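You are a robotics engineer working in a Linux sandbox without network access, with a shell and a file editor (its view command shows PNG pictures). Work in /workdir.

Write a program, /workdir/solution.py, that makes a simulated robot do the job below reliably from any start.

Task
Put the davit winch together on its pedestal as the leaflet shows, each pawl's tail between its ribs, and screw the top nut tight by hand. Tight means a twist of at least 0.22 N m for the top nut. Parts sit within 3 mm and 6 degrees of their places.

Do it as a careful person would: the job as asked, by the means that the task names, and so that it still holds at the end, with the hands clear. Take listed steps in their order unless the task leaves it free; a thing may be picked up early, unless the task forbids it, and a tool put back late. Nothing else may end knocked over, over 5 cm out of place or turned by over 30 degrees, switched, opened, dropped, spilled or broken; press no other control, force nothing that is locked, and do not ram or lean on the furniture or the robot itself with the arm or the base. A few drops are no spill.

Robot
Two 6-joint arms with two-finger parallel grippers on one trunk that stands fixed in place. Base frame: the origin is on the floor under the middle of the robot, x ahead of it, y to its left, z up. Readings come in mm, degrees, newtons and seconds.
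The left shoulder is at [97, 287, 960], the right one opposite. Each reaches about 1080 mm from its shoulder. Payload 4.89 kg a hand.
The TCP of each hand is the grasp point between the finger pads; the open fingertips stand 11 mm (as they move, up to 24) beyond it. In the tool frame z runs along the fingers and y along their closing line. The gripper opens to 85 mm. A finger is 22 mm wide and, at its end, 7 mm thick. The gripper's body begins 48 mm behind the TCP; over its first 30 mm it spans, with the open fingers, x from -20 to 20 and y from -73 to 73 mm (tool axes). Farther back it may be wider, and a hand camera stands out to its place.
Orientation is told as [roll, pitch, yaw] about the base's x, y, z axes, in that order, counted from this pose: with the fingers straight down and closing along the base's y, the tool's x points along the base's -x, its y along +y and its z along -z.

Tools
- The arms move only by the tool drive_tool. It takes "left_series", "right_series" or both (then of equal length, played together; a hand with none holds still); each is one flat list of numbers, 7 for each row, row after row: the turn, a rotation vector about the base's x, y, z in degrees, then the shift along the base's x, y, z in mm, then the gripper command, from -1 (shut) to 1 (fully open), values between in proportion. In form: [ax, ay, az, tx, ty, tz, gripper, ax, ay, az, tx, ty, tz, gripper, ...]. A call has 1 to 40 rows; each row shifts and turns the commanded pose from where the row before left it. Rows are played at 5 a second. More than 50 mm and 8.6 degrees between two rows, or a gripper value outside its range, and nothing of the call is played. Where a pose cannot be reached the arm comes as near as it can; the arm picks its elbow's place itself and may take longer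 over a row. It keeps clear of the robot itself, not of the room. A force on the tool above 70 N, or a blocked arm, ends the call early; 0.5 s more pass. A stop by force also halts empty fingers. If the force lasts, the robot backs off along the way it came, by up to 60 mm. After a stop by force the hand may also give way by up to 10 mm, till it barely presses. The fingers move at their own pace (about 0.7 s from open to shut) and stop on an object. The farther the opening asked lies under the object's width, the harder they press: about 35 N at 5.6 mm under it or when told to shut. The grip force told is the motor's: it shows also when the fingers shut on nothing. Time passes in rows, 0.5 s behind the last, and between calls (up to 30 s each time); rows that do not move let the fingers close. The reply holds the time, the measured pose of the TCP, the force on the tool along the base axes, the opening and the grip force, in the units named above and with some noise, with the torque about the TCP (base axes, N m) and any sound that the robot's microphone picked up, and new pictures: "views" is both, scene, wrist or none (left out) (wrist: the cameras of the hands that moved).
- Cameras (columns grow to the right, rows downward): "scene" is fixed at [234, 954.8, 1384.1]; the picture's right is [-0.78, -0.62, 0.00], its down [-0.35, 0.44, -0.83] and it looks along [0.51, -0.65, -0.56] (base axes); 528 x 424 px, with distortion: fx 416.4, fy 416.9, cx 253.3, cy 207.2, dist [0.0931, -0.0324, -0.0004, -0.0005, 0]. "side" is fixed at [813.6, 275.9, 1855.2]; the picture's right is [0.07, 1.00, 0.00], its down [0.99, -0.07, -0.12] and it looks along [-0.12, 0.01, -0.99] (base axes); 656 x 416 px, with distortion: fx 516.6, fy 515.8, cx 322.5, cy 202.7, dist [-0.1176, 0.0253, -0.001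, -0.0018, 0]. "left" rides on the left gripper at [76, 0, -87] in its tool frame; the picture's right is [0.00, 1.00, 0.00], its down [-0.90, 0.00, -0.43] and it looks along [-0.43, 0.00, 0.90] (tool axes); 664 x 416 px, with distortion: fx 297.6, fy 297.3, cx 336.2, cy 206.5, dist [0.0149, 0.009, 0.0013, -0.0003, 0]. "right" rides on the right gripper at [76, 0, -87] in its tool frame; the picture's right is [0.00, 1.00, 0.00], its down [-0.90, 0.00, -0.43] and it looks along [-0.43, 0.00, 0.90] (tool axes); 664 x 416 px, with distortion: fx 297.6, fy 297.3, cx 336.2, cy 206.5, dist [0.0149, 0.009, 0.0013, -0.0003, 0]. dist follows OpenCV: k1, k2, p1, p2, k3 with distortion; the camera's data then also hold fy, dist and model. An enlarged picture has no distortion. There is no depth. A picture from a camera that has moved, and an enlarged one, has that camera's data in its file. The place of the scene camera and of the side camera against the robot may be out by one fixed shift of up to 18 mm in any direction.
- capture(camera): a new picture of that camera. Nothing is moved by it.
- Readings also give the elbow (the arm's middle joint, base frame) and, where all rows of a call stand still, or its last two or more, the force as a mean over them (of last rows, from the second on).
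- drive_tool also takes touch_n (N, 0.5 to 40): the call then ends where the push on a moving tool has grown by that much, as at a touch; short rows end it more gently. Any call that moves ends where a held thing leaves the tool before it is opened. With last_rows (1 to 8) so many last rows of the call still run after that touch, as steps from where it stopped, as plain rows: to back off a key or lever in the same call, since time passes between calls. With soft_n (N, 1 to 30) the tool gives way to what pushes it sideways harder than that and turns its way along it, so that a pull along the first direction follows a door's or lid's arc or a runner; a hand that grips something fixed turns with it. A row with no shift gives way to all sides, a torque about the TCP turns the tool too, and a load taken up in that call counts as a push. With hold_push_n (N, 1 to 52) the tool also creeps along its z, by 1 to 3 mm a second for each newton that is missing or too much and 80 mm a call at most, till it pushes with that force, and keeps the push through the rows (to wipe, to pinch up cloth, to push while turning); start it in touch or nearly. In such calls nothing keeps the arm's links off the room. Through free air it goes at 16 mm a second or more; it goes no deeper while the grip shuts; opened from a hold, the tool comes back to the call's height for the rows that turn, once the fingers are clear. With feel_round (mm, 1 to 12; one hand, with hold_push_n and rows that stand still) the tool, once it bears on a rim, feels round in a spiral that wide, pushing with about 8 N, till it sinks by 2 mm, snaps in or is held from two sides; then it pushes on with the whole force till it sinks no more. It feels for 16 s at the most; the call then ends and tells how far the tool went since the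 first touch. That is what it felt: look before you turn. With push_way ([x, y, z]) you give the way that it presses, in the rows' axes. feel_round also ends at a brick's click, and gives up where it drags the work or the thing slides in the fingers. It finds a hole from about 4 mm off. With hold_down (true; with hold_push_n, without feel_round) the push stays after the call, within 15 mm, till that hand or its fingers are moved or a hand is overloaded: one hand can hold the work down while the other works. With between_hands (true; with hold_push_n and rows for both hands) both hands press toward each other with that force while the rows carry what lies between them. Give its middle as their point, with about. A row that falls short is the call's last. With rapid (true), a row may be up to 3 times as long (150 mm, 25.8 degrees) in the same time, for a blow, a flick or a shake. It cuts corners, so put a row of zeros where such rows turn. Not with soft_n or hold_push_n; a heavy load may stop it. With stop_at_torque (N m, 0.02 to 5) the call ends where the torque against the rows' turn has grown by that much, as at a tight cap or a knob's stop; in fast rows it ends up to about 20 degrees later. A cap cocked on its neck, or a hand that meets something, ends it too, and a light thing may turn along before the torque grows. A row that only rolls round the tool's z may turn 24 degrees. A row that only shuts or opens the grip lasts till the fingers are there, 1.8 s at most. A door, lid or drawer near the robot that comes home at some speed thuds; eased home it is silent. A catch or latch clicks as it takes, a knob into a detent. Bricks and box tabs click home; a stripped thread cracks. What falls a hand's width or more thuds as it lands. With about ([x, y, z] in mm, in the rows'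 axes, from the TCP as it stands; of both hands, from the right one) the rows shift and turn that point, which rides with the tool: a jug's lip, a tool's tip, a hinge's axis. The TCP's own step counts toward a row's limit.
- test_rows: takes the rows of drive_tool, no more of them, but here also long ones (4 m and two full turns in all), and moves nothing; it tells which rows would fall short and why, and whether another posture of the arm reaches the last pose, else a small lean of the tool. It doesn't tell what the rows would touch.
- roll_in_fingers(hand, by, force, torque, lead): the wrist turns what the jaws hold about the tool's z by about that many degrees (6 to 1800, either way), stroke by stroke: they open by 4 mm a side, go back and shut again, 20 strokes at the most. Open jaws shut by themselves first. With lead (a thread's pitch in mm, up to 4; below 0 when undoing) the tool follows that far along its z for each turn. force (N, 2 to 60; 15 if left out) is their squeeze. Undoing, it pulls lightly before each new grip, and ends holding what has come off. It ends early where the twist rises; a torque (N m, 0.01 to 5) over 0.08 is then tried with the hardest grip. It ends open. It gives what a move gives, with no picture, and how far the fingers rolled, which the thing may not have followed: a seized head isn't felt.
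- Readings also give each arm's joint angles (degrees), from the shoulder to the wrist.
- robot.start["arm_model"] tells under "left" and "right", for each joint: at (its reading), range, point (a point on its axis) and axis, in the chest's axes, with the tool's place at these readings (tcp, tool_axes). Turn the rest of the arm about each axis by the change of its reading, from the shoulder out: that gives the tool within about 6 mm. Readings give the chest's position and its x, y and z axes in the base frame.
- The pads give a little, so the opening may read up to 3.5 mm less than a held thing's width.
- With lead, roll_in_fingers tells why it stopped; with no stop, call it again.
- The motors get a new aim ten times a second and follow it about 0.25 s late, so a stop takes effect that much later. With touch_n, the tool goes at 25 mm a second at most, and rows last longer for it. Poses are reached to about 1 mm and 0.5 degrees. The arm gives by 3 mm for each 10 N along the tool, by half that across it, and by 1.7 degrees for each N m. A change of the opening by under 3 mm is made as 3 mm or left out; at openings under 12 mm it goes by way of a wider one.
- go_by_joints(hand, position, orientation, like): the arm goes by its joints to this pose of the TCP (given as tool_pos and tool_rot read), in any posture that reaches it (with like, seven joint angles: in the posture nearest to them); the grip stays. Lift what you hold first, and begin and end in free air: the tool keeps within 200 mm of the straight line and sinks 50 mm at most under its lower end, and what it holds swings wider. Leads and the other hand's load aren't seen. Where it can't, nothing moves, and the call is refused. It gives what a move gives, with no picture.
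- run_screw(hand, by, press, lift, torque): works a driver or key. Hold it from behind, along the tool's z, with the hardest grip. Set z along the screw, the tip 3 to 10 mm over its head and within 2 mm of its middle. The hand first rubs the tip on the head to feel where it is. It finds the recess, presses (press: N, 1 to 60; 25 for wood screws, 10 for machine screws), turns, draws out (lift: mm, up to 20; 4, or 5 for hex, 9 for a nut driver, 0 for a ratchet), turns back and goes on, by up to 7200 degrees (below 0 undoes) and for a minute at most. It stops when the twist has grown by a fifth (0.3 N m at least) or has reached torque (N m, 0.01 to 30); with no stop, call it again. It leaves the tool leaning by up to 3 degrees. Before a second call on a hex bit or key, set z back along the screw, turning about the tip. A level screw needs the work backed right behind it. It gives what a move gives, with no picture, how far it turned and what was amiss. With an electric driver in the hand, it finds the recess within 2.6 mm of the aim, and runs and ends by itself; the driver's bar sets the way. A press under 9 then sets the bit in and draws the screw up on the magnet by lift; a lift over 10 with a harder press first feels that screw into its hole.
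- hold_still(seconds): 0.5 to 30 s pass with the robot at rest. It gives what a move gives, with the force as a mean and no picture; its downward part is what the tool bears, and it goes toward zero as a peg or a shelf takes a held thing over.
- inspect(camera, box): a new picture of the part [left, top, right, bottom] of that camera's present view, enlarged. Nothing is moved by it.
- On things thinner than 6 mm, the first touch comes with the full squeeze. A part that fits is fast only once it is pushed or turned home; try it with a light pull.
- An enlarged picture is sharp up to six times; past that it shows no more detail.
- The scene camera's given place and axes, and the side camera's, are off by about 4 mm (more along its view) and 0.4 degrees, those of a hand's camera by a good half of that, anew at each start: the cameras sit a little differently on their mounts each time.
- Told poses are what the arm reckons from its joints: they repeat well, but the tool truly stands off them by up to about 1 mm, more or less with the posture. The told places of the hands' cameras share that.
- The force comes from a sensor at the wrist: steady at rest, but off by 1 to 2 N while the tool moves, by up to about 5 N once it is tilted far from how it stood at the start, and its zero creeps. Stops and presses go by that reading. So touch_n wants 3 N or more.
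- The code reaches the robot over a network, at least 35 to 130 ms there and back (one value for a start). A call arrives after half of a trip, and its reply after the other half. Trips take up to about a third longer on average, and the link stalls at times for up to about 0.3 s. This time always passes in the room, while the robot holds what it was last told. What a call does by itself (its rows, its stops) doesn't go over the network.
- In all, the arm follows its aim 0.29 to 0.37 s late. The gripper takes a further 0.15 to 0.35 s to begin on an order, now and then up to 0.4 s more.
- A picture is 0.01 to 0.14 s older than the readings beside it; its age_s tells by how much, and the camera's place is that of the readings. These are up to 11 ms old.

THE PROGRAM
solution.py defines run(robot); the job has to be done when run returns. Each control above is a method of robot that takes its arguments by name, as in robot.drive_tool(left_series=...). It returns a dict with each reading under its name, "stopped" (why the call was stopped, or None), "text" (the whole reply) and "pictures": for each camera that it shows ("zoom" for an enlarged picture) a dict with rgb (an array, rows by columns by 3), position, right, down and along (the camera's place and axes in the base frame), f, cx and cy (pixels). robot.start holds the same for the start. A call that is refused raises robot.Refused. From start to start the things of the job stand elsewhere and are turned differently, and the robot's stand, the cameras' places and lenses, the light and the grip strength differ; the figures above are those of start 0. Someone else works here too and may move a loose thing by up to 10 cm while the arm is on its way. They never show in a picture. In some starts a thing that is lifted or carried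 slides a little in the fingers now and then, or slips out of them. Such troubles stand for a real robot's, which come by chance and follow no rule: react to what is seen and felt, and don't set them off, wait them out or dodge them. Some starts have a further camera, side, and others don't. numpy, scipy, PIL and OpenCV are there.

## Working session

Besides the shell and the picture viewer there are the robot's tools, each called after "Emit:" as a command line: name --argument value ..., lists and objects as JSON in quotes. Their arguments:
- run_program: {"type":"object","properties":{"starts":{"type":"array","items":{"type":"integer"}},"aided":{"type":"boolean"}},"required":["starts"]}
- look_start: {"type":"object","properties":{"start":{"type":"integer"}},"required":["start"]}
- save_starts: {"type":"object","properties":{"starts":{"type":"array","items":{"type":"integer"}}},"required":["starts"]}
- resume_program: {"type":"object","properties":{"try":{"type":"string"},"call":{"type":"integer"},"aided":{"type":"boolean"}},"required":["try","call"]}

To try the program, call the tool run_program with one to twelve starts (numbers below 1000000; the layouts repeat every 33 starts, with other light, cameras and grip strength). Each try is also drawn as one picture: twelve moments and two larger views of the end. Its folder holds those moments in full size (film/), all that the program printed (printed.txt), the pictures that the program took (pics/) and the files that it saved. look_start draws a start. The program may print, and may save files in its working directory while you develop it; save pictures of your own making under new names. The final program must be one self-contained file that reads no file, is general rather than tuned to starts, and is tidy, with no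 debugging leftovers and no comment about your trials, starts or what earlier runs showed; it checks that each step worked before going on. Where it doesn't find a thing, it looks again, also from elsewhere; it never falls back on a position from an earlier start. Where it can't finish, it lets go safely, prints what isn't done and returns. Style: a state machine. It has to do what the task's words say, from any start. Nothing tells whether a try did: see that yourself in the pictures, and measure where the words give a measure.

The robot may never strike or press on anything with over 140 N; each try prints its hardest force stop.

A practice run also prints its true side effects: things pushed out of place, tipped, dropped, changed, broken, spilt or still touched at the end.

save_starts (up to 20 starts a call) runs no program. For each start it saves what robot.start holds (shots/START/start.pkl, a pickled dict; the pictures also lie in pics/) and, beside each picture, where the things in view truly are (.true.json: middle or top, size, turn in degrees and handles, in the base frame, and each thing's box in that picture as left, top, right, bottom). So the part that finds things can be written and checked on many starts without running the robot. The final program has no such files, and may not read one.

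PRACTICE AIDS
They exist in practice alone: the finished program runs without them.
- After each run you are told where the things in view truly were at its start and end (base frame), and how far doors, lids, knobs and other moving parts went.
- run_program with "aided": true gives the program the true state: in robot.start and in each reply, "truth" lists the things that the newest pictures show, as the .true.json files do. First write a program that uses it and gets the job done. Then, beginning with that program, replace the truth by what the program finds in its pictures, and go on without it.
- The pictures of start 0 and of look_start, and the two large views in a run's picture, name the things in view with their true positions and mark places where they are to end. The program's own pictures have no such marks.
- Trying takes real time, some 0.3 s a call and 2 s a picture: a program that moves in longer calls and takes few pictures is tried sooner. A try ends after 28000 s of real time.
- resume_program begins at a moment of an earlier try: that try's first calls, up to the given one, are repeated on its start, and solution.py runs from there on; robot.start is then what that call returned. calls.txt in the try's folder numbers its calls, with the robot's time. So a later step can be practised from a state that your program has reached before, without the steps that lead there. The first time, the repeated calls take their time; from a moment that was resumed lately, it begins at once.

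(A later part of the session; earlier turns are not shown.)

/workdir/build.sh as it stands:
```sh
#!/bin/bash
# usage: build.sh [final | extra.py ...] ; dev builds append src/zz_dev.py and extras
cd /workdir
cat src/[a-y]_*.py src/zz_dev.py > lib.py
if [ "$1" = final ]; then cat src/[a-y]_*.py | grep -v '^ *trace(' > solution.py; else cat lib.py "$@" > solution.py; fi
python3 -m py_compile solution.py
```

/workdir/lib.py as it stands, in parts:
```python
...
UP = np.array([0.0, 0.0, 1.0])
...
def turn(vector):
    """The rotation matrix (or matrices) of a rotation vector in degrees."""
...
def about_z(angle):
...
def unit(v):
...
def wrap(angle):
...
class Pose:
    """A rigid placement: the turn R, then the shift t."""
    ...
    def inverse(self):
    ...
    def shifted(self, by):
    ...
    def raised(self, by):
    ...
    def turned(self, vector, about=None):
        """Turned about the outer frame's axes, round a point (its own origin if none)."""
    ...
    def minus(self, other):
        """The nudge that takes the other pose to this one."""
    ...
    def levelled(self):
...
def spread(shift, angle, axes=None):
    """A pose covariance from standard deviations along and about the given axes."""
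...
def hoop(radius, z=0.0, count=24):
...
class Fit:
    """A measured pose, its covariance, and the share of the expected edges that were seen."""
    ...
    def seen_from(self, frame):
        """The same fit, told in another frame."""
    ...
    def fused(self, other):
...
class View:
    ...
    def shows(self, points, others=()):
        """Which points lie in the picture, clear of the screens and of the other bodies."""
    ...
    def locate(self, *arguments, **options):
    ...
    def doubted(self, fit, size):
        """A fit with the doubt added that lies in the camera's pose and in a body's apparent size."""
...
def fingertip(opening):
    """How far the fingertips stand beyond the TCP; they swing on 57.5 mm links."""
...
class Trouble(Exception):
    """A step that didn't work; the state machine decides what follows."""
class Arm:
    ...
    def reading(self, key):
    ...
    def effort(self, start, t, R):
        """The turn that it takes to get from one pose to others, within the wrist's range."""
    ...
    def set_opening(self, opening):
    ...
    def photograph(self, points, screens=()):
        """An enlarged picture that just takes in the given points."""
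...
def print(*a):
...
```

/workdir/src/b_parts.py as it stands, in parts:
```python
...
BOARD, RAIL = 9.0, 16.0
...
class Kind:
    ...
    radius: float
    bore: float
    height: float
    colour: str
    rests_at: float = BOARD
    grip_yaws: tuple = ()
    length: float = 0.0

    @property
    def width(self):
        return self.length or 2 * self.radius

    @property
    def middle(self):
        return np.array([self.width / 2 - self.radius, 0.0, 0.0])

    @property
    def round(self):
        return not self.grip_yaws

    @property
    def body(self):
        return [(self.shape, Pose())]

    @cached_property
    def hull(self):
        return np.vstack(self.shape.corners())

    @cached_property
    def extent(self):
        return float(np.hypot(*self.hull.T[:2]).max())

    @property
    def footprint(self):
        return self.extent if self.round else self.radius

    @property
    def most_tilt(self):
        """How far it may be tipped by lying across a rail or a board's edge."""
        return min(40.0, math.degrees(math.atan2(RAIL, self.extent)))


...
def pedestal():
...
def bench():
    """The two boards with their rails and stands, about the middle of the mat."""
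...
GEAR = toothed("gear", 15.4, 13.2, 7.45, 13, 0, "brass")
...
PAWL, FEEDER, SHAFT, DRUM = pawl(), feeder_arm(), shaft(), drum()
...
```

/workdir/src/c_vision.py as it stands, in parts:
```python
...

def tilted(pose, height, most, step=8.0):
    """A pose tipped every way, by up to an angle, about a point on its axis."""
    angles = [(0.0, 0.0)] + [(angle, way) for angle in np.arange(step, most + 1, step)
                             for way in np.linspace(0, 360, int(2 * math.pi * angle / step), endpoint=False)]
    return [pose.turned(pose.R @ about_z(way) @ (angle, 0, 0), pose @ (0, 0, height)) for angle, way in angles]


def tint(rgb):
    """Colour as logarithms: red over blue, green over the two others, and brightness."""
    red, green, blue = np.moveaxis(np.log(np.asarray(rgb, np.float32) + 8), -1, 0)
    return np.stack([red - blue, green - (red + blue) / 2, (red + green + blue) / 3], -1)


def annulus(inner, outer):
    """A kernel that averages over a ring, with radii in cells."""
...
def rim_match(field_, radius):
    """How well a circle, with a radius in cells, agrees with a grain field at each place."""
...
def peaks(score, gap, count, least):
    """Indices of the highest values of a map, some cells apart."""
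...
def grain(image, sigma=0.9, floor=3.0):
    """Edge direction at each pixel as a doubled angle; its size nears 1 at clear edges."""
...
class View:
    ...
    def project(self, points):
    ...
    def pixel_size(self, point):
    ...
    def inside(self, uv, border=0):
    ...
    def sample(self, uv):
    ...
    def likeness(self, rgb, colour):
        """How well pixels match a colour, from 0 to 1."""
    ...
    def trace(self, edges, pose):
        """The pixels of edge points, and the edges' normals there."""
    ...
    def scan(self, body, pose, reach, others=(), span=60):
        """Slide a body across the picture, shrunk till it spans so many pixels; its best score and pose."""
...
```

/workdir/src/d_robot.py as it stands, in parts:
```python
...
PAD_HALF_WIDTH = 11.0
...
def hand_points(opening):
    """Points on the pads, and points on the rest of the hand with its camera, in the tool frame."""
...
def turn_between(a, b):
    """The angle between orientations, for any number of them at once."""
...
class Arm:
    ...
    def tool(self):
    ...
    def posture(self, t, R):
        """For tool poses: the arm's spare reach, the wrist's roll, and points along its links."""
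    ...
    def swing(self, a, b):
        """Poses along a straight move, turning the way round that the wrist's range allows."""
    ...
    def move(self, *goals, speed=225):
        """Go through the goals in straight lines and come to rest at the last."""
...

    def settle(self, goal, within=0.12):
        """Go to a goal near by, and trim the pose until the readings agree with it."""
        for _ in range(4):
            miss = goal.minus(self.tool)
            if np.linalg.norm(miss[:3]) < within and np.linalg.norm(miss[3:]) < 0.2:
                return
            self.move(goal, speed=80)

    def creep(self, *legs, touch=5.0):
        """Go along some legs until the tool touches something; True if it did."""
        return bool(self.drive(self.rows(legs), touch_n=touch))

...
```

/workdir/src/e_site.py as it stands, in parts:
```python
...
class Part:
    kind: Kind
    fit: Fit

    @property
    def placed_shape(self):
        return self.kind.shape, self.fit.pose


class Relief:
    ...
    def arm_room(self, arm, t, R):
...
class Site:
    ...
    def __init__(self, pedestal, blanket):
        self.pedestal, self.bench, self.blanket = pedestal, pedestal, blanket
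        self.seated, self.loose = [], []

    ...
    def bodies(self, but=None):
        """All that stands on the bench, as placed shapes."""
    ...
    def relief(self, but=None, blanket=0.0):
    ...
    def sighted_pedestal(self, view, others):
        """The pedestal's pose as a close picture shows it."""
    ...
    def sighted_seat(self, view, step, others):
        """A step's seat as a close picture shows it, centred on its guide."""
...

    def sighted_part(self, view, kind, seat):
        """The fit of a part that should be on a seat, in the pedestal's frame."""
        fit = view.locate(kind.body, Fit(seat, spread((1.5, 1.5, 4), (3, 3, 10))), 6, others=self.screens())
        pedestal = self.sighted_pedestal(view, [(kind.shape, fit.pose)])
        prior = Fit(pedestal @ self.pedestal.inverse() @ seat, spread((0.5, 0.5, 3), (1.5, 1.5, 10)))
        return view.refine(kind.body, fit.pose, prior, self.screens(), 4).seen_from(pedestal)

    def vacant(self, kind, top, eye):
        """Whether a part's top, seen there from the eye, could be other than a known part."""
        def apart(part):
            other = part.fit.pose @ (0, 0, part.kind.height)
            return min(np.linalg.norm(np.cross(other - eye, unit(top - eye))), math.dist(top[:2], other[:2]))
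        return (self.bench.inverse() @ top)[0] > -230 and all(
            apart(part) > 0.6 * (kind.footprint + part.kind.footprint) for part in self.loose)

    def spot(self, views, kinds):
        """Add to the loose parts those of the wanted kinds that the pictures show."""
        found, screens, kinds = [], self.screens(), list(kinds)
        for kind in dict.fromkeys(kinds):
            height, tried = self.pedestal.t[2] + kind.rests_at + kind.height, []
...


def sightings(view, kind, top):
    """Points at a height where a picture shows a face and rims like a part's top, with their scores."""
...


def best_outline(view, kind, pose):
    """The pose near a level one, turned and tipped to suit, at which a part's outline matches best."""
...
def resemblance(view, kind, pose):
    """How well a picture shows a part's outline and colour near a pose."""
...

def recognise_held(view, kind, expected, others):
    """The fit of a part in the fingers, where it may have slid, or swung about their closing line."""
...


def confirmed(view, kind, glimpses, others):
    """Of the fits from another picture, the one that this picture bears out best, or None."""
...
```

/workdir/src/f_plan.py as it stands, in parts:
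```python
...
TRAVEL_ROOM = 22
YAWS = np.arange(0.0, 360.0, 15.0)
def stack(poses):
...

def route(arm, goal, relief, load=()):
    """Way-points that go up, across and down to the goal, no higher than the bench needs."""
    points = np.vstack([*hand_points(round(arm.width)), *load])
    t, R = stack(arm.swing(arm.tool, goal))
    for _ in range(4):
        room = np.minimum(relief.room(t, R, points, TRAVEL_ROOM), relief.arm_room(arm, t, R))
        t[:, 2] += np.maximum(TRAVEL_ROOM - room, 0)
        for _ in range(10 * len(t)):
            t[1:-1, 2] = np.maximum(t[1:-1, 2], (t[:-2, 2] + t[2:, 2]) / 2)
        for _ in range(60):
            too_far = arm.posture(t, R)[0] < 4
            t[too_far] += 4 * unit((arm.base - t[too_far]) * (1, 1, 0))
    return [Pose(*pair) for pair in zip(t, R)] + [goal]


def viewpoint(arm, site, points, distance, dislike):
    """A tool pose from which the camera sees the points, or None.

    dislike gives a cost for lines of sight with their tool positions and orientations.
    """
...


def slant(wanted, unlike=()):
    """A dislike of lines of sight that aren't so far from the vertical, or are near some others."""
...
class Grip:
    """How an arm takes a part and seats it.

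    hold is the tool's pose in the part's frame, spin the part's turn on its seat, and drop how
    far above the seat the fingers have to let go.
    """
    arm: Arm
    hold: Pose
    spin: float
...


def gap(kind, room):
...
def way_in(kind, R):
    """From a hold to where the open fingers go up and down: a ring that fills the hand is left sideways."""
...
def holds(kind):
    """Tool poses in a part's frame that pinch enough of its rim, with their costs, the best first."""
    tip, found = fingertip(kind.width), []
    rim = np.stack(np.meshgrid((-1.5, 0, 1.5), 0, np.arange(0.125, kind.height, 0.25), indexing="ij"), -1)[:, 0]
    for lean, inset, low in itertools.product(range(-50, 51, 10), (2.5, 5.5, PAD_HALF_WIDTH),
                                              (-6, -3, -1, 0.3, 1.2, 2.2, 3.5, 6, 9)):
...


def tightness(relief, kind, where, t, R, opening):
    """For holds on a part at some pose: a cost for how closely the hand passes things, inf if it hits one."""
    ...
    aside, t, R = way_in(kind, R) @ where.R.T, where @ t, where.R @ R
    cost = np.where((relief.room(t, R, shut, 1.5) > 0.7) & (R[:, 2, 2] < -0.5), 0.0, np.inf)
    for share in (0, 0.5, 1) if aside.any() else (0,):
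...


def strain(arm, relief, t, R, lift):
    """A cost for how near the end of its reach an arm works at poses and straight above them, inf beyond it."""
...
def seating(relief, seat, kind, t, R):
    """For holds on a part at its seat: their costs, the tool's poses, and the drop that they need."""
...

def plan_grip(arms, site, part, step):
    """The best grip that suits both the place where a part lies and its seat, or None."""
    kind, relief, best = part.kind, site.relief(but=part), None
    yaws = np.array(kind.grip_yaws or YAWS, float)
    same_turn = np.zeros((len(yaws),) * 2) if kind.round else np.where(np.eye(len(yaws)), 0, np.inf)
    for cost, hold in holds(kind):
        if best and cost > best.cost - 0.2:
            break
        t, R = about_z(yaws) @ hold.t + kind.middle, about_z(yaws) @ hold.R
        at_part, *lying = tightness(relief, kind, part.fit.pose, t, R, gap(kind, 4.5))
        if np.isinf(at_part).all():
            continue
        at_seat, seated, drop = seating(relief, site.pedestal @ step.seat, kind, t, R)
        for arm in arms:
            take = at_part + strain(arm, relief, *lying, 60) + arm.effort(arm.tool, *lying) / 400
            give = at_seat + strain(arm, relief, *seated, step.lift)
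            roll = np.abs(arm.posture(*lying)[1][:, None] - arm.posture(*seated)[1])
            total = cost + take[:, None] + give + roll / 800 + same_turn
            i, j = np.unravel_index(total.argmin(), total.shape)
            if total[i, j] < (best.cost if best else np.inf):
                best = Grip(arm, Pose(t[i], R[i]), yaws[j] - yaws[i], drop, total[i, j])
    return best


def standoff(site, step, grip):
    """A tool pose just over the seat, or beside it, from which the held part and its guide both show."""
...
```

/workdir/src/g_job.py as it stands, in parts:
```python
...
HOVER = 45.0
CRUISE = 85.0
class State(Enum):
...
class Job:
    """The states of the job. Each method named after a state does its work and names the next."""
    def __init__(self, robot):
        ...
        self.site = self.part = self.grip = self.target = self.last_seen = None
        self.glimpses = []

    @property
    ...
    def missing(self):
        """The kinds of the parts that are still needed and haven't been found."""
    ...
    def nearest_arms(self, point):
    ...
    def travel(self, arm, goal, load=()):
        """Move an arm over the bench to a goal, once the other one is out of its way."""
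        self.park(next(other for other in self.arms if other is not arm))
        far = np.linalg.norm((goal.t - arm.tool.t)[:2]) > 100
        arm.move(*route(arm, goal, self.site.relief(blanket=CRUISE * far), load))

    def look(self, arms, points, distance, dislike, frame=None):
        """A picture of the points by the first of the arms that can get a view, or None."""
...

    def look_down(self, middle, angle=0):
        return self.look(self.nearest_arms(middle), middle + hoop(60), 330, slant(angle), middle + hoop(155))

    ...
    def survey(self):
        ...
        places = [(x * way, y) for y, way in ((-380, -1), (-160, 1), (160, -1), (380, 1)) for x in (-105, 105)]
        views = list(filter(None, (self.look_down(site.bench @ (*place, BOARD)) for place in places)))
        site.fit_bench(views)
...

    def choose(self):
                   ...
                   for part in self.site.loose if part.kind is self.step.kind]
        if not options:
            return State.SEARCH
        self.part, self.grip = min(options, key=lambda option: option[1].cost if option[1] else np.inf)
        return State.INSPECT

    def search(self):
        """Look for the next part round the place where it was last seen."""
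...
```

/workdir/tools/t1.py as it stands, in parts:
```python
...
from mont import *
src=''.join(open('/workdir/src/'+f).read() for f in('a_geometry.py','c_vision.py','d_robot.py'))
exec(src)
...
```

View /workdir/v/a.png

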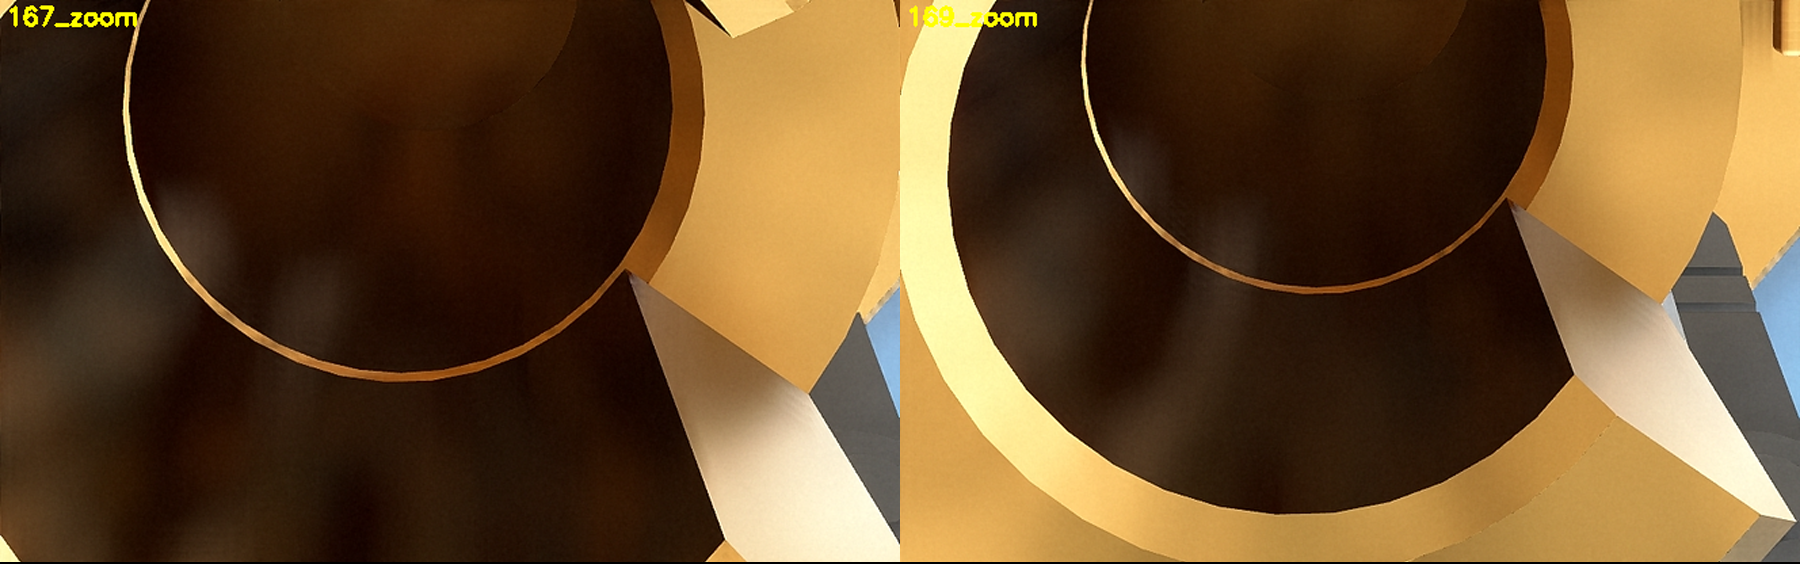

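```bash
cd /workdir && python3 - <<'EOF'
def sub(p,old,new,cnt=1):
    s=open(p).read(); assert old in s,(p,old); open(p,'w').write(s.replace(old,new) if cnt==0 else s.replace(old,new,cnt))
def between(p,a,b,new):
    s=open(p).read(); i=s.index(a); j=s.index(b,i) if b else len(s); open(p,'w').write(s[:i]+new+s[j:])
open('tools/ed.py','w').write('''def sub(p,old,new):
    p='/workdir/src/'+p; s=open(p).read(); assert old in s,(p,old); open(p,'w').write(s.replace(old,new))
def between(p,a,b,new):
    p='/workdir/src/'+p; s=open(p).read(); i=s.index(a); j=s.index(b,i) if b else len(s); open(p,'w').write(s[:i]+new+s[j:])
''')
between('src/d_robot.py','    def settle(self','    def creep(self','''    def settle(self, goal, within, point=(0, 0, 0)):
        """Bring a point of the tool to where a goal near by has it.

        The arm ends each move a random fraction of a millimetre off and ignores smaller steps,
        so it hops up and down again until the readings are close enough.
        """
        for attempt in range(10):
            miss, aim = goal @ point - self.tool @ point, goal
            if turn_between(goal.R, self.tool.R) < 0.5:
                if math.hypot(*miss[:2]) < within and abs(miss[2]) < 1:
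                    return
                aim = self.tool.shifted(miss * (0.6 if attempt else 1))
            self.move(*([aim.raised(4)] if miss[2] > -3 else []), aim, speed=80)

''')
between('src/f_plan.py','def route(','def viewpoint(','''def route(arm, goal, relief, load=()):
    """Way-points that go up, across and down to the goal. A load is kept as low as the bench allows."""
    points = np.vstack([*hand_points(round(arm.width)), *load])
    t, R = stack(arm.swing(arm.tool, goal))
    rows = np.arange(len(t))
    if load:
        t[1:-1, 2] = t[:, 2].min()
    for _ in range(4):
        room = np.minimum(relief.room(t, R, points, TRAVEL_ROOM), relief.arm_room(arm, t, R))
        needed = t[:, 2] + np.maximum(TRAVEL_ROOM - room, 0)
        ramps = needed - (25 if load else 10) * np.abs(rows[:, None] - rows)
        t[:, 2] = ramps.max(1)
        for _ in range(60):
            too_far = arm.posture(t, R)[0] < 4
            t[too_far] += 4 * unit((arm.base - t[too_far]) * (1, 1, 0))
    return [Pose(*pair) for pair in zip(t, R)] + [goal]


''')
sub('src/f_plan.py','''    for lean, inset, low in itertools.product(range(-50, 51, 10), (2.5, 5.5, PAD_HALF_WIDTH),''','''    for lean, inset, low in itertools.product(range(-70, 71, 10), (2.5, 5.5, 8.5, PAD_HALF_WIDTH),''')
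sub('src/f_plan.py','(R[:, 2, 2] < -0.5)','(R[:, 2, 2] < -0.3)')
# parts
sub('src/b_parts.py','''    @property
    def round(self):''','''    @cached_property
    def centre(self):
        return (self.hull.min(0) + self.hull.max(0)) / 2

    @property
    def reversible(self):
        """Whether it is the same upside down."""
        return self.hull[:, 2].min() == 0

    @property
    def rolls(self):
        """The turns about its x axis at which it can come to rest after a fall."""
        return (0, 90) if self.height > 10 else (0,) if self.reversible else (0, 180)

    @property
    def round(self):''')
# site
sub('src/e_site.py','''    fit: Fit

''','''    fit: Fit
    fallen: bool = False

''')
between('src/e_site.py','    def sighted_part(','    def vacant(','''    def sighted_part(self, view, kind, seat):
        """The fit of a part that should be on a seat, in the pedestal's frame."""
        fit = view.locate(kind.body, Fit(seat, spread((1.5, 1.5, 3), (3, 3, 10))), 6, others=self.screens())
        fit = view.doubted(fit, kind.radius).seen_from(self.sighted_pedestal(view, [(kind.shape, fit.pose)]))
        return Fit(self.pedestal.inverse() @ seat, spread((0.6, 0.6, 5), (3, 3, 20))).fused(fit)

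''')
between('src/e_site.py','    def spot(self','def sightings(','''    def spot(self, views, kinds, fallen=False):
        """Add to the loose parts those of the wanted kinds that the pictures show."""
        found, screens, kinds = [], self.screens(), list(kinds)
        for kind in dict.fromkeys(kinds):
            height, tried = self.pedestal.t[2] + (BOARD + kind.height / 2 if fallen else kind.rests_at + kind.height), []
            seen = [(score, top, view) for view in views for score, top in sightings(view, kind, height, fallen)]
            for _, top, view in sorted(seen, key=lambda sighting: -sighting[0]):
                earlier = sum(np.linalg.norm(top - other) < kind.radius + 8 for other in tried)
                if (len(tried) < 3 * kinds.count(kind) + 6 and earlier < 2 and self.vacant(kind, top, view.pose.t)
                        and view.shows(top + hoop(kind.radius) + 25 * fallen * UP, screens).mean() > 0.5):
                    tried.append(top)
                    pose = best_outline(view, kind, Pose(top - kind.height * UP), fallen)
                    scores = [resemblance(other, kind, pose) for other in views if other is view
                              or other.shows(top + hoop(kind.radius + 4), screens).all()]
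                    support = (max(scores) + np.median(scores)) / 2
                    found.append((Part(kind, Fit(pose, spread(6, (25, 25, 15)), support), fallen), top, view.pose.t))
        for part, top, eye in sorted(found, key=lambda entry: -entry[0].fit.support):
            if part.fit.support > 0.25 and part.kind in kinds and self.vacant(part.kind, top, eye):
                kinds.remove(part.kind)
                self.loose.append(part)


''')
open('/tmp/x','w')
EOF
sed -n '/def vacant/,/def recognise_held/p' src/e_site.py | head -5
```

```text
    def vacant(self, kind, top, eye):
        """Whether a part's top, seen there from the eye, could be other than a known part."""
        def apart(part):
            other = part.fit.pose @ (0, 0, part.kind.height)
            return min(np.linalg.norm(np.cross(other - eye, unit(top - eye))), math.dist(top[:2], other[:2]))
```

```bash
cd /workdir && python3 - <<'EOF'
import sys; sys.path.insert(0,'tools')
from ed import *
between('c_vision.py','def tilted(','def tint(','''def tilted(pose, pivot, most, step=8.0):
    """A pose tipped every way, by up to an angle, about one of its points."""
    angles = [(0.0, 0.0)] + [(angle, way) for angle in np.arange(step, most + 1, step)
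                             for way in np.linspace(0, 360, int(2 * math.pi * angle / step), endpoint=False)]
    return [pose.turned(pose.R @ about_z(way) @ (angle, 0, 0), pose @ pivot) for angle, way in angles]


''')
between('e_site.py','    def vacant(self','def recognise_held(','''    def vacant(self, kind, top, eye):
        """Whether a part's top, seen there from the eye, could be other than a known part."""
        def apart(part):
            other = part.fit.pose @ (0, 0, part.kind.height)
            return min(np.linalg.norm(np.cross(other - eye, unit(top - eye))), math.dist(top[:2], other[:2]))
        seated = [Part(kind, Fit(self.pedestal @ where, None)) for kind, where in self.seated[-2:]]
        known = self.loose + [part for part in self.mistaken + seated if part.kind is kind]
        return (self.bench.inverse() @ top)[0] > -230 and all(
            apart(part) > 0.6 * (kind.footprint + part.kind.footprint) for part in known)

    def candidates(self, views, kind, count, fallen):
        """The likeliest places of a kind of part in some pictures: each a part, its top, and the eye."""
        floor, screens, tried = self.pedestal.t[2] + BOARD, self.screens(), []
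        height = self.pedestal.t[2] + kind.height + (min(kind.rests_at, BOARD + 72 * (kind is DRUM)) if fallen else kind.rests_at)
        seen = [(score, top, view) for view in views for score, top in sightings(view, kind, height, fallen)]
        for _, top, view in sorted(seen, key=lambda sighting: -sighting[0]):
            earlier = sum(np.linalg.norm(top - other) < kind.radius + 8 for other in tried)
            if (len(tried) < count and earlier < 2 and self.vacant(kind, top, view.pose.t)
                    and view.shows(top + hoop(kind.radius, 25 * fallen), screens).mean() > 0.7 - 0.3 * fallen):
                tried.append(top)
                if fallen:
                    guesses = [resting(kind, R, top, view.pose.t, floor) for roll in kind.rolls for R in attitudes(kind, roll, 12)]
                else:
                    guesses = [Pose(top - kind.height * UP, R) for R in attitudes(kind, 0, 8)]
                pose = best_outline(view, kind, guesses, 5 + fallen * kind.size / 2)
                scores = [resemblance(other, kind, pose) for other in views if other is view
                          or other.shows(top + hoop(kind.radius + 4), screens).all()]
                support = (max(scores) + np.median(scores)) / 2
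                yield Part(kind, Fit(pose, spread(6, (25, 25, 15)), support), fallen), top, view.pose.t

    def spot(self, views, kinds, least=0.25, fallen=False):
        """Add to the loose parts those of the wanted kinds that the pictures show."""
        wanted = Counter(kinds)
        found = [entry for kind, count in wanted.items() for entry in self.candidates(views, kind, 3 * count + 6, fallen)]
        trace(sorted([(round(p.fit.support, 2), p.kind.name, (self.bench.inverse() @ p.fit.pose.t).round(), round(p.fit.pose.tilt)) for p, _, _ in found], key=lambda e: -e[0])[:4])
        for part, top, eye in sorted(found, key=lambda entry: -entry[0].fit.support):
            if part.fit.support > least and wanted[part.kind] and self.vacant(part.kind, top, eye):
                wanted[part.kind] -= 1
                self.loose.append(part)


def sightings(view, kind, top, fallen):
    """Points at a height where a picture shows a part's face and rims, or a patch of its colour, with scores."""
    cell, ray = float(np.clip(kind.radius / 12, 0.8, 2.5)), view.pose.R[:, 2]
    middle = view.pose.t + ray * (top - view.pose.t[2]) / ray[2]
    across = unit(view.pose.R[:, 0] * (1, 1, 0))
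    u, v = (np.arange(-half, half, cell) for half in 0.55 * view.size * view.pixel_size(middle))
    grid = middle + u[:, None] * across + v[:, None, None] * np.cross(across, UP)
    uv = view.project(grid)
    flat = view.sample(uv)
    like = (view.likeness(flat, kind.colour) * view.inside(uv)).astype(np.float32)
    inner, outer, field_ = kind.bore / cell, kind.radius / cell, grain(flat)

    def share(a, b):
        return cv2.filter2D(like, -1, annulus(a, b))
    scores = [share(inner + 0.5, outer - 0.5) - 0.6 * share(outer + 2, outer + 5)
              + (rim_match(field_, outer) + rim_match(field_, inner + 0.4 if inner else outer)) / 2]
    if fallen and 90 in kind.rolls:
        scores.append(1.5 * (share(0, min(outer, kind.height / cell) * 0.8) - share(kind.size / cell + 1, kind.size / cell + 5)))
    return [(score[at], grid[at]) for score in scores for at in peaks(score * view.inside(uv, 10), int(outer), 8, 0.25)]


def attitudes(kind, roll, step):
    """The orientations of a part that rests at a roll about its x axis."""
    return [about_z(yaw) @ turn((roll, 0, 0)) for yaw in (range(0, 360, step) if roll or not kind.round else (0,))]


def resting(kind, R, point, eye, floor):
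    """The pose of a part so turned that rests on a floor, behind a point as the eye sees it."""
    height = floor - ((kind.hull - kind.centre) @ R[2]).min()
    return Pose(eye + (point - eye) * (height - eye[2]) / (point[2] - eye[2]) - R @ kind.centre, R)


def best_outline(view, kind, guesses, reach):
    """The pose near one of some guesses, tipped to suit, at which a part's outline matches best."""
    _, pose = max((view.scan(kind.body, guess, reach) for guess in guesses), key=lambda scan: scan[0])
    scans = [view.scan(kind.body, guess, 5) for guess in tilted(pose, (0, 0, kind.height), kind.most_tilt, 12)]
    return max(scans, key=lambda scan: scan[0] - 0.004 * turn_between(scan[1].R, pose.R))[1]


def resemblance(view, kind, pose):
    """How well a picture shows a part's outline and colour near a pose."""
    outline, pose = view.scan(kind.body, pose, 5)
    if pose.tilt < 60:
        skin = hoop((kind.radius + kind.bore) / 2 if kind.bore else 0.8 * kind.radius, kind.height)
    else:
        skin = np.linspace(0.2, 0.8, 8)[:, None] * kind.height * UP
    face = view.likeness(view.sample(view.project(pose @ skin)[None]), kind.colour).mean()
    return outline * min(1.0, 0.25 + 1.5 * face)


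def recognise(view, part, reach, others):
    """The likely fits of a part near the place where it was seen, however it is tipped or turned."""
    kind, fits = part.kind, []
    pivot = kind.centre if part.fallen else np.array([0, 0, kind.height])
    for roll in kind.rolls if part.fallen else (0,):
        guesses = [Pose(part.fit.pose @ pivot - R @ pivot, R) for R in attitudes(kind, roll, 6)]
        pose = max(guesses, key=lambda guess: view.scan(kind.body, guess, reach, others)[0])
        fits += view.fits(kind.body, Fit(pose, spread(10, 30)), reach, tilted(pose, pivot, kind.most_tilt + 8 * part.fallen), others)
    return sorted((view.doubted(fit, kind.radius) for fit in fits if fit.support > 0.45), key=lambda fit: -fit.support)


''')
sub('e_site.py','self.seated, self.loose = [], []','self.seated, self.loose, self.mistaken = [], [], []')
sub('b_parts.py','''    @property
    def reversible(self):''','''    @cached_property
    def size(self):
        return float(np.linalg.norm(self.hull - self.centre, axis=1).max())

    @property
    def reversible(self):''')
# planner: either end up
between('f_plan.py','def plan_grip(','def standoff(','''def plan_grip(arms, site, part, step):
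    """The best grip that suits both the place where a part lies and its seat, or None."""
    kind, relief, best = part.kind, site.relief(but=part), None
    yaws = np.array(kind.grip_yaws or YAWS, float)
    same_turn = np.zeros((len(yaws),) * 2) if kind.round else np.where(np.eye(len(yaws)), 0, np.inf)
    for (cost, hold), where in itertools.product(holds(kind), part.ways_up):
        if best and cost > best.cost - 0.2:
            break
        t, R = about_z(yaws) @ hold.t + kind.middle, about_z(yaws) @ hold.R
        at_part, *lying = tightness(relief, kind, where, t, R, gap(kind, 4.5))
        if np.isinf(at_part).all():
            continue
        at_seat, seated, drop = seating(relief, site.pedestal @ step.seat, kind, t, R)
        for arm in arms:
            take = at_part + strain(arm, relief, *lying, 60) + arm.effort(arm.tool, *lying) / 400
            give = at_seat + strain(arm, relief, *seated, step.lift)
            roll = np.abs(arm.posture(*lying)[1][:, None] - arm.posture(*seated)[1])
            total = cost + take[:, None] + give + roll / 500 + same_turn
            i, j = np.unravel_index(total.argmin(), total.shape)
            if total[i, j] < (best.cost if best else np.inf):
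                best = Grip(arm, where, Pose(t[i], R[i]), yaws[j] - yaws[i], drop, total[i, j])
    return best


''')
sub('f_plan.py','''    hold is the tool's pose in the part's frame, spin the part's turn on its seat, and drop how
    far above the seat the fingers have to let go.
    """
    arm: Arm
''','''    source is the part's pose where it lies, hold the tool's pose in the part's frame, spin the
    part's turn on its seat, and drop how far above the seat the fingers have to let go.
    """
    arm: Arm
    source: Pose
''')
sub('f_plan.py','''    tip, found = fingertip(kind.width), []''','''    tip, found = fingertip(kind.width), []''')
sub('e_site.py','''    @property
    def placed_shape(self):''','''    @property
    def ways_up(self):
        """Its poses, with either end as the top where that makes no difference."""
        pose, kind = self.fit.pose, self.kind
        poses = [pose, pose @ Pose().turned((180, 0, 0), kind.centre)][:1 + kind.reversible]
        return [pose for pose in poses if pose.tilt < 125]

    @property
    def placed_shape(self):''')
between('g_job.py','    def search(self):',None,'''    def lookouts(self):
        """Pictures round the place where a part was last seen, and then of the whole bench."""
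        sights = []
        for angle in (0, 30, 30):
            view = self.look_down(self.last_seen, slant(angle, sights))
            if view:
                sights.append(view.pose.R[:, 2])
                yield view
        places = [self.site.bench @ (x, y, BOARD) for x in (-105, 105) for y in (-560, -380, -190, 0, 190, 380, 560)]
        for place in sorted(places, key=lambda place: np.linalg.norm(place - self.last_seen)):
            yield from filter(None, [self.look_down(place, slant(0))])

    def search(self):
        """Find a part that was moved or has fallen."""
        kind, views = self.step.kind, []
        for view in self.lookouts():
            views.append(view)
            self.site.spot([view], [kind], 0.55, fallen=True)
            if len(views) == 3 and kind in self.missing:
                self.site.spot(views, [kind], 0.35, fallen=True)
            if self.missing.count(kind) < self.lacking:
                return State.CHOOSE
        self.site.spot(views, [kind], 0.2, fallen=True)
        if any(part.kind is kind for part in self.site.loose):
            return State.CHOOSE
        raise Trouble(f"the {kind.name} wasn't found")

    def hover_pose(self):
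        grip = self.grip
        return (grip.source @ grip.hold).shifted(grip.source.R @ way_in(self.part.kind, grip.hold.R) + HOVER * UP)

    def inspect(self):
        """Measure the part and its neighbours, from another side than the hand will come from."""
        site, part, kind = self.site, self.part, self.part.kind
        middle = part.fit.pose @ kind.centre
        arms, later = self.nearest_arms(middle), []
        if self.grip:
            arms, later = [self.grip.arm, *arms], [unit(middle - (self.hover_pose() @ self.grip.arm.mount).t)]
        top = hoop(kind.radius + 1, (part.fit.pose @ kind.hull)[:, 2].max() + 1) + middle * (1, 1, 0)
        frame = np.vstack([part.fit.pose @ kind.hull, middle + hoop(kind.radius + 42)])
        view = self.look(arms, top, 150 + 2 * kind.extent, slant(25, later), frame)
        self.glimpses = recognise(view, part, 14, site.bodies(but=part)) if view else []
        trace([(round(f.support, 2), f.pose @ kind.centre - middle, f.pose.tilt) for f in self.glimpses[:3]])
        if not self.glimpses:
            site.loose.remove(part)
            site.mistaken += [part] * part.fallen
            self.last_seen = middle
            raise Trouble(f"the {kind.name} isn't where it was")
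        part.fit = self.glimpses[0]
        for other in site.loose:
            if other is not part and math.dist(other.fit.pose.t[:2], middle[:2]) < kind.radius + other.kind.radius + 30:
                other.fit = next(iter(recognise(view, other, 8, site.bodies(but=other))), other.fit)
        return State.APPROACH

    def hover(self):
        """Plan the grip and bring the open fingers over the part."""
        self.grip = plan_grip(self.usable_arms, self.site, self.part, self.step)
        if not self.grip:
            raise Trouble(f"there is no way to grip the {self.part.kind.name}")
        arm, goal = self.grip.arm, self.hover_pose()
        trace(arm.name, "lean", math.degrees(math.asin(self.grip.hold.R[2, 0])), "cost", self.grip.cost, "drop", self.grip.drop)
        arm.set_opening(gap(self.part.kind, 4.5))
        if np.linalg.norm(goal.minus(arm.tool)) > 12:
            self.travel(arm, goal)
        return arm

    def approach(self):
        """From just above, measure the part again; the two pictures have to agree."""
        arm, part, kind = self.hover(), self.part, self.part.kind
        view = arm.photograph(np.vstack([part.fit.pose @ kind.hull, part.fit.pose @ kind.centre + hoop(kind.size + 8)]))
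        fit = confirmed(view, kind, self.glimpses, self.site.bodies(but=part))
        if not fit:
            raise Trouble(f"two pictures of the {kind.name} disagree")
        part.fit = fit
        trace("at", self.site.bench.inverse() @ fit.pose.t, "tilt", fit.pose.tilt)
        return State.GRASP

    def in_fingers(self):
        return -4.5 < self.grip.arm.width - self.part.kind.width < 1.5

    def check_hold(self):
        if not self.in_fingers():
            raise Trouble(f"the {self.part.kind.name} isn't in the fingers")

    def grasp(self):
        """Lower the fingers round the part, ready to stop at a touch; shut them and lift."""
        arm, kind = self.hover(), self.part.kind
        goal, above = self.grip.source @ self.grip.hold, self.hover_pose()
        entry = above.raised(-HOVER)
        if np.linalg.norm(entry.t - goal.t) > 1:
            arm.settle(above, 0.4)
        arm.creep((above.raised(-10), 25), (entry.raised(22), 25), (entry, 15), (goal, 15))
        trace("miss", goal.minus(arm.tool), arm.reading("wrist_force"), arm.reply["stopped"])
        if np.linalg.norm(goal.t - arm.tool.t) > 2.5:
            raise Trouble(f"the fingers met something on their way to the {kind.name}")
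        arm.set_opening(kind.width - 8)
        trace("width", arm.width, arm.reading("finger_force"), arm.reading("wrist_force"))
        self.check_hold()
        self.grip.hold, self.carrying = self.grip.source.inverse() @ arm.tool, True
        self.site.loose.remove(self.part)
        arm.move(arm.tool.raised(25), speed=50)
        trace("width", arm.width, arm.reading("wrist_force"))
        self.check_hold()
        return State.ALIGN

    def align(self):
        """Measure the held part and its guide in one picture, and bring the one over the other."""
        site, step, grip = self.site, self.step, self.grip
        arm, kind, seat = grip.arm, step.kind, site.pedestal @ step.seat
        self.travel(arm, standoff(site, step, grip), [grip.hold.inverse() @ kind.hull])
        self.check_hold()
        expected = arm.tool @ grip.hold.inverse()
        view = arm.photograph(np.vstack([expected @ kind.hull, seat @ step.mouth,
                                         seat @ hoop(kind.bore + 16, step.mouth[0, 2] - 5)]))
        held = recognise_held(view, kind, expected, site.screens())
        trace("held", held.support, held.seen_from(arm.tool).pose.minus(arm.tool.inverse() @ expected), np.diag(held.cov) ** 0.5)
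        if held.support < 0.45:
            raise Trouble(f"the {kind.name} wasn't seen in the fingers")
        self.target = site.sighted_seat(view, step, [(kind.shape, held.pose)])
        trace("seat", self.target.minus(seat))
        if kind.round:
            self.target = Pose(self.target.t, held.pose.levelled().R)
        grip.hold, grip.spin = held.pose.inverse() @ arm.tool, wrap(self.target.yaw - seat.yaw)
        if np.linalg.norm(self.target.minus(held.pose)[3:]) > 4:
            return State.ALIGN
        arm.move((self.target @ grip.hold).raised(step.travel + 12), speed=100)
        return State.INSERT

    def insert(self):
        """Lower the part by touch. Where it bears on a rim, lift it and try a little to one side."""
        step, grip = self.step, self.grip
        arm, rest = grip.arm, grip.drop + step.thread
        home, mouth = (self.target @ grip.hold).raised(rest), step.travel - rest
        entering = grip.hold.inverse() @ (0, 0, step.kind.hull[:, 2].min() * step.kind.round)
        height = mouth
        for aside in np.vstack([np.zeros((2, 3)), hoop(0.5, 0, 5)]):
            arm.settle(home.raised(height + 3).shifted(aside), step.play, entering)
            start, height = arm.tool, arm.tool.t[2] - home.t[2]
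            legs = ((mouth - 4, 5), (4, 25), (0 if grip.drop else -1.5, 6))
            arm.creep(*((start.raised(z - height), speed) for z, speed in legs if z < height), touch=4)
            trace("short", start.t - home.t, arm.tool.minus(home), arm.reading("wrist_force"), str(arm.reply["stopped"])[:20])
            self.check_hold()
            height = arm.tool.t[2] - home.t[2]
            if height < 2:
                return State.RELEASE
        raise Trouble(f"the {step.kind.name} didn't go home")

    def release(self):
        arm, kind = self.grip.arm, self.step.kind
        arm.set_opening(gap(kind, 3))
        self.carrying = False
        clear = arm.tool.raised(1).shifted(way_in(kind, arm.tool.R))
        arm.move(clear, clear.raised(25), speed=50)
        return State.VERIFY

    def verify(self):
        """See that the part sits in its place."""
        site, step, kind = self.site, self.step, self.step.kind
        seat = site.pedestal @ step.seat.raised(step.thread)
        points, frame = seat @ hoop(kind.radius, kind.height + 0.5), seat @ np.vstack([kind.hull, hoop(kind.extent + 25)])
        view = self.look([self.grip.arm, *self.usable_arms], points, 150 + kind.extent, slant(45), frame)
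        fit = site.sighted_part(view, kind, seat)
        off = fit.pose.minus(step.seat.raised(step.thread))
        trace("sits", fit.support, off)
        if fit.support < 0.4 or np.linalg.norm(off[:3]) > 2.5 or np.linalg.norm(off[3:5 if kind.round else 6]) > 5:
            self.last_seen = seat.t
            raise Trouble(f"the {kind.name} doesn't sit in its place")
        site.seated.append((kind, fit.pose))
        self.todo.pop(0)
        self.failures, site.mistaken = 0, []
        return State.CHOOSE

    def tighten(self):
        return State.FINISH

    def recover(self):
        """After some trouble: get clear, and go on from what the fingers and the pictures tell."""
        self.failures += 1
        if self.failures > 6 or not self.grip:
            return State.FINISH
        arm, kind = self.grip.arm, self.step.kind
        if self.carrying and self.in_fingers():
            arm.move(arm.tool.raised(8), speed=20)
            return State.ALIGN
        arm.set_opening(max(arm.opening, gap(kind, 3)))
        if self.carrying:
            self.carrying, self.last_seen = False, np.r_[arm.tool.t[:2], self.site.pedestal.t[2] + BOARD]
            if math.dist((arm.tool @ self.grip.hold.inverse()).t[:2], (self.site.pedestal @ self.step.seat).t[:2]) < 5:
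                return State.VERIFY
        return State.CHOOSE if self.part in self.site.loose else State.SEARCH

    def finish(self):
        return State.DONE

    def advance(self, state):
        try:
            return getattr(self, state.name.lower())()
        except (Trouble, self.robot.Refused) as trouble:
            print(f"{state.name}: {trouble}")
            return State.RECOVER


def run(robot):
    job, state = Job(robot), State.FIND_PEDESTAL
    while state is not State.DONE:
        state = job.advance(state)
''')
sub('g_job.py','''        kind, views = self.step.kind, []
''','''        kind, views = self.step.kind, []
        lacking = self.missing.count(kind)
''')
sub('g_job.py','''            if len(views) == 3 and kind in self.missing:''','''            if len(views) == 3 and self.missing.count(kind) == lacking:''')
sub('g_job.py','< self.lacking:','< lacking:')
sub('g_job.py','''    def look_down(self, middle, angle=0):
        return self.look(self.nearest_arms(middle), middle + hoop(60), 330, slant(angle), middle + hoop(155))''','''    def look_down(self, middle, dislike):
        return self.look(self.nearest_arms(middle), middle + hoop(60), 330, dislike, middle + hoop(155))''')
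sub('g_job.py','(*place, BOARD)) for','(*place, BOARD), slant(0)) for')
sub('g_job.py','''        self.glimpses = []
''','''        self.glimpses, self.carrying = [], False
''')
sub('g_job.py','''        far = np.linalg.norm((goal.t - arm.tool.t)[:2]) > 100
        arm.move(*route(arm, goal, self.site.relief(blanket=CRUISE * far), load))''','''        far = np.linalg.norm((goal.t - arm.tool.t)[:2]) > 100
        arm.move(*route(arm, goal, self.site.relief(blanket=RAIL if load else CRUISE * far), load))''')
sub('g_job.py','''        if not options:
            return State.SEARCH''','''        if not options:
            self.last_seen = self.site.pedestal.t
            return State.SEARCH''')
sub('b_parts.py','''    @property
    def lift(self):''','''    @property
    def play(self):
        """How well the part has to be centred: a gear has no chamfer to lead it in."""
        return 0.25 if self.kind is GEAR else 0.55

    @property
    def lift(self):''')
EOF
./build.sh && cd tools && python3 t11.py 0 | cut -c1-500
```

```text
0 8s bus:l 20/1.2 c0.9 | bus:l 20/1.2 c0.8 | gea:l 20/1.2 c1.2 | gea:l 20/1.2 c1.1 | paw:r 20/2.2 c2.4 | paw:l 20/2.2 c2.0 | was:r 40/-6.0 c1.1 | bea:l 30/1.2 c0.9 | spa:l 30/1.2 c1.6 | bea:l 10/1.2 c0.8 | dru:l 20/1.2 c0.6 | low:l 10/-3.0 c0.6 | str:l 10/-1.0d2 c0.9 | upp:l 20/-3.0 c0.5 | was:l 0/0.3 c1.0 | fee:l 20/-3.0 c1.0 | sha:l 0/-1.0d2 c0.9 | top:l 0/1.2 c0.6
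```

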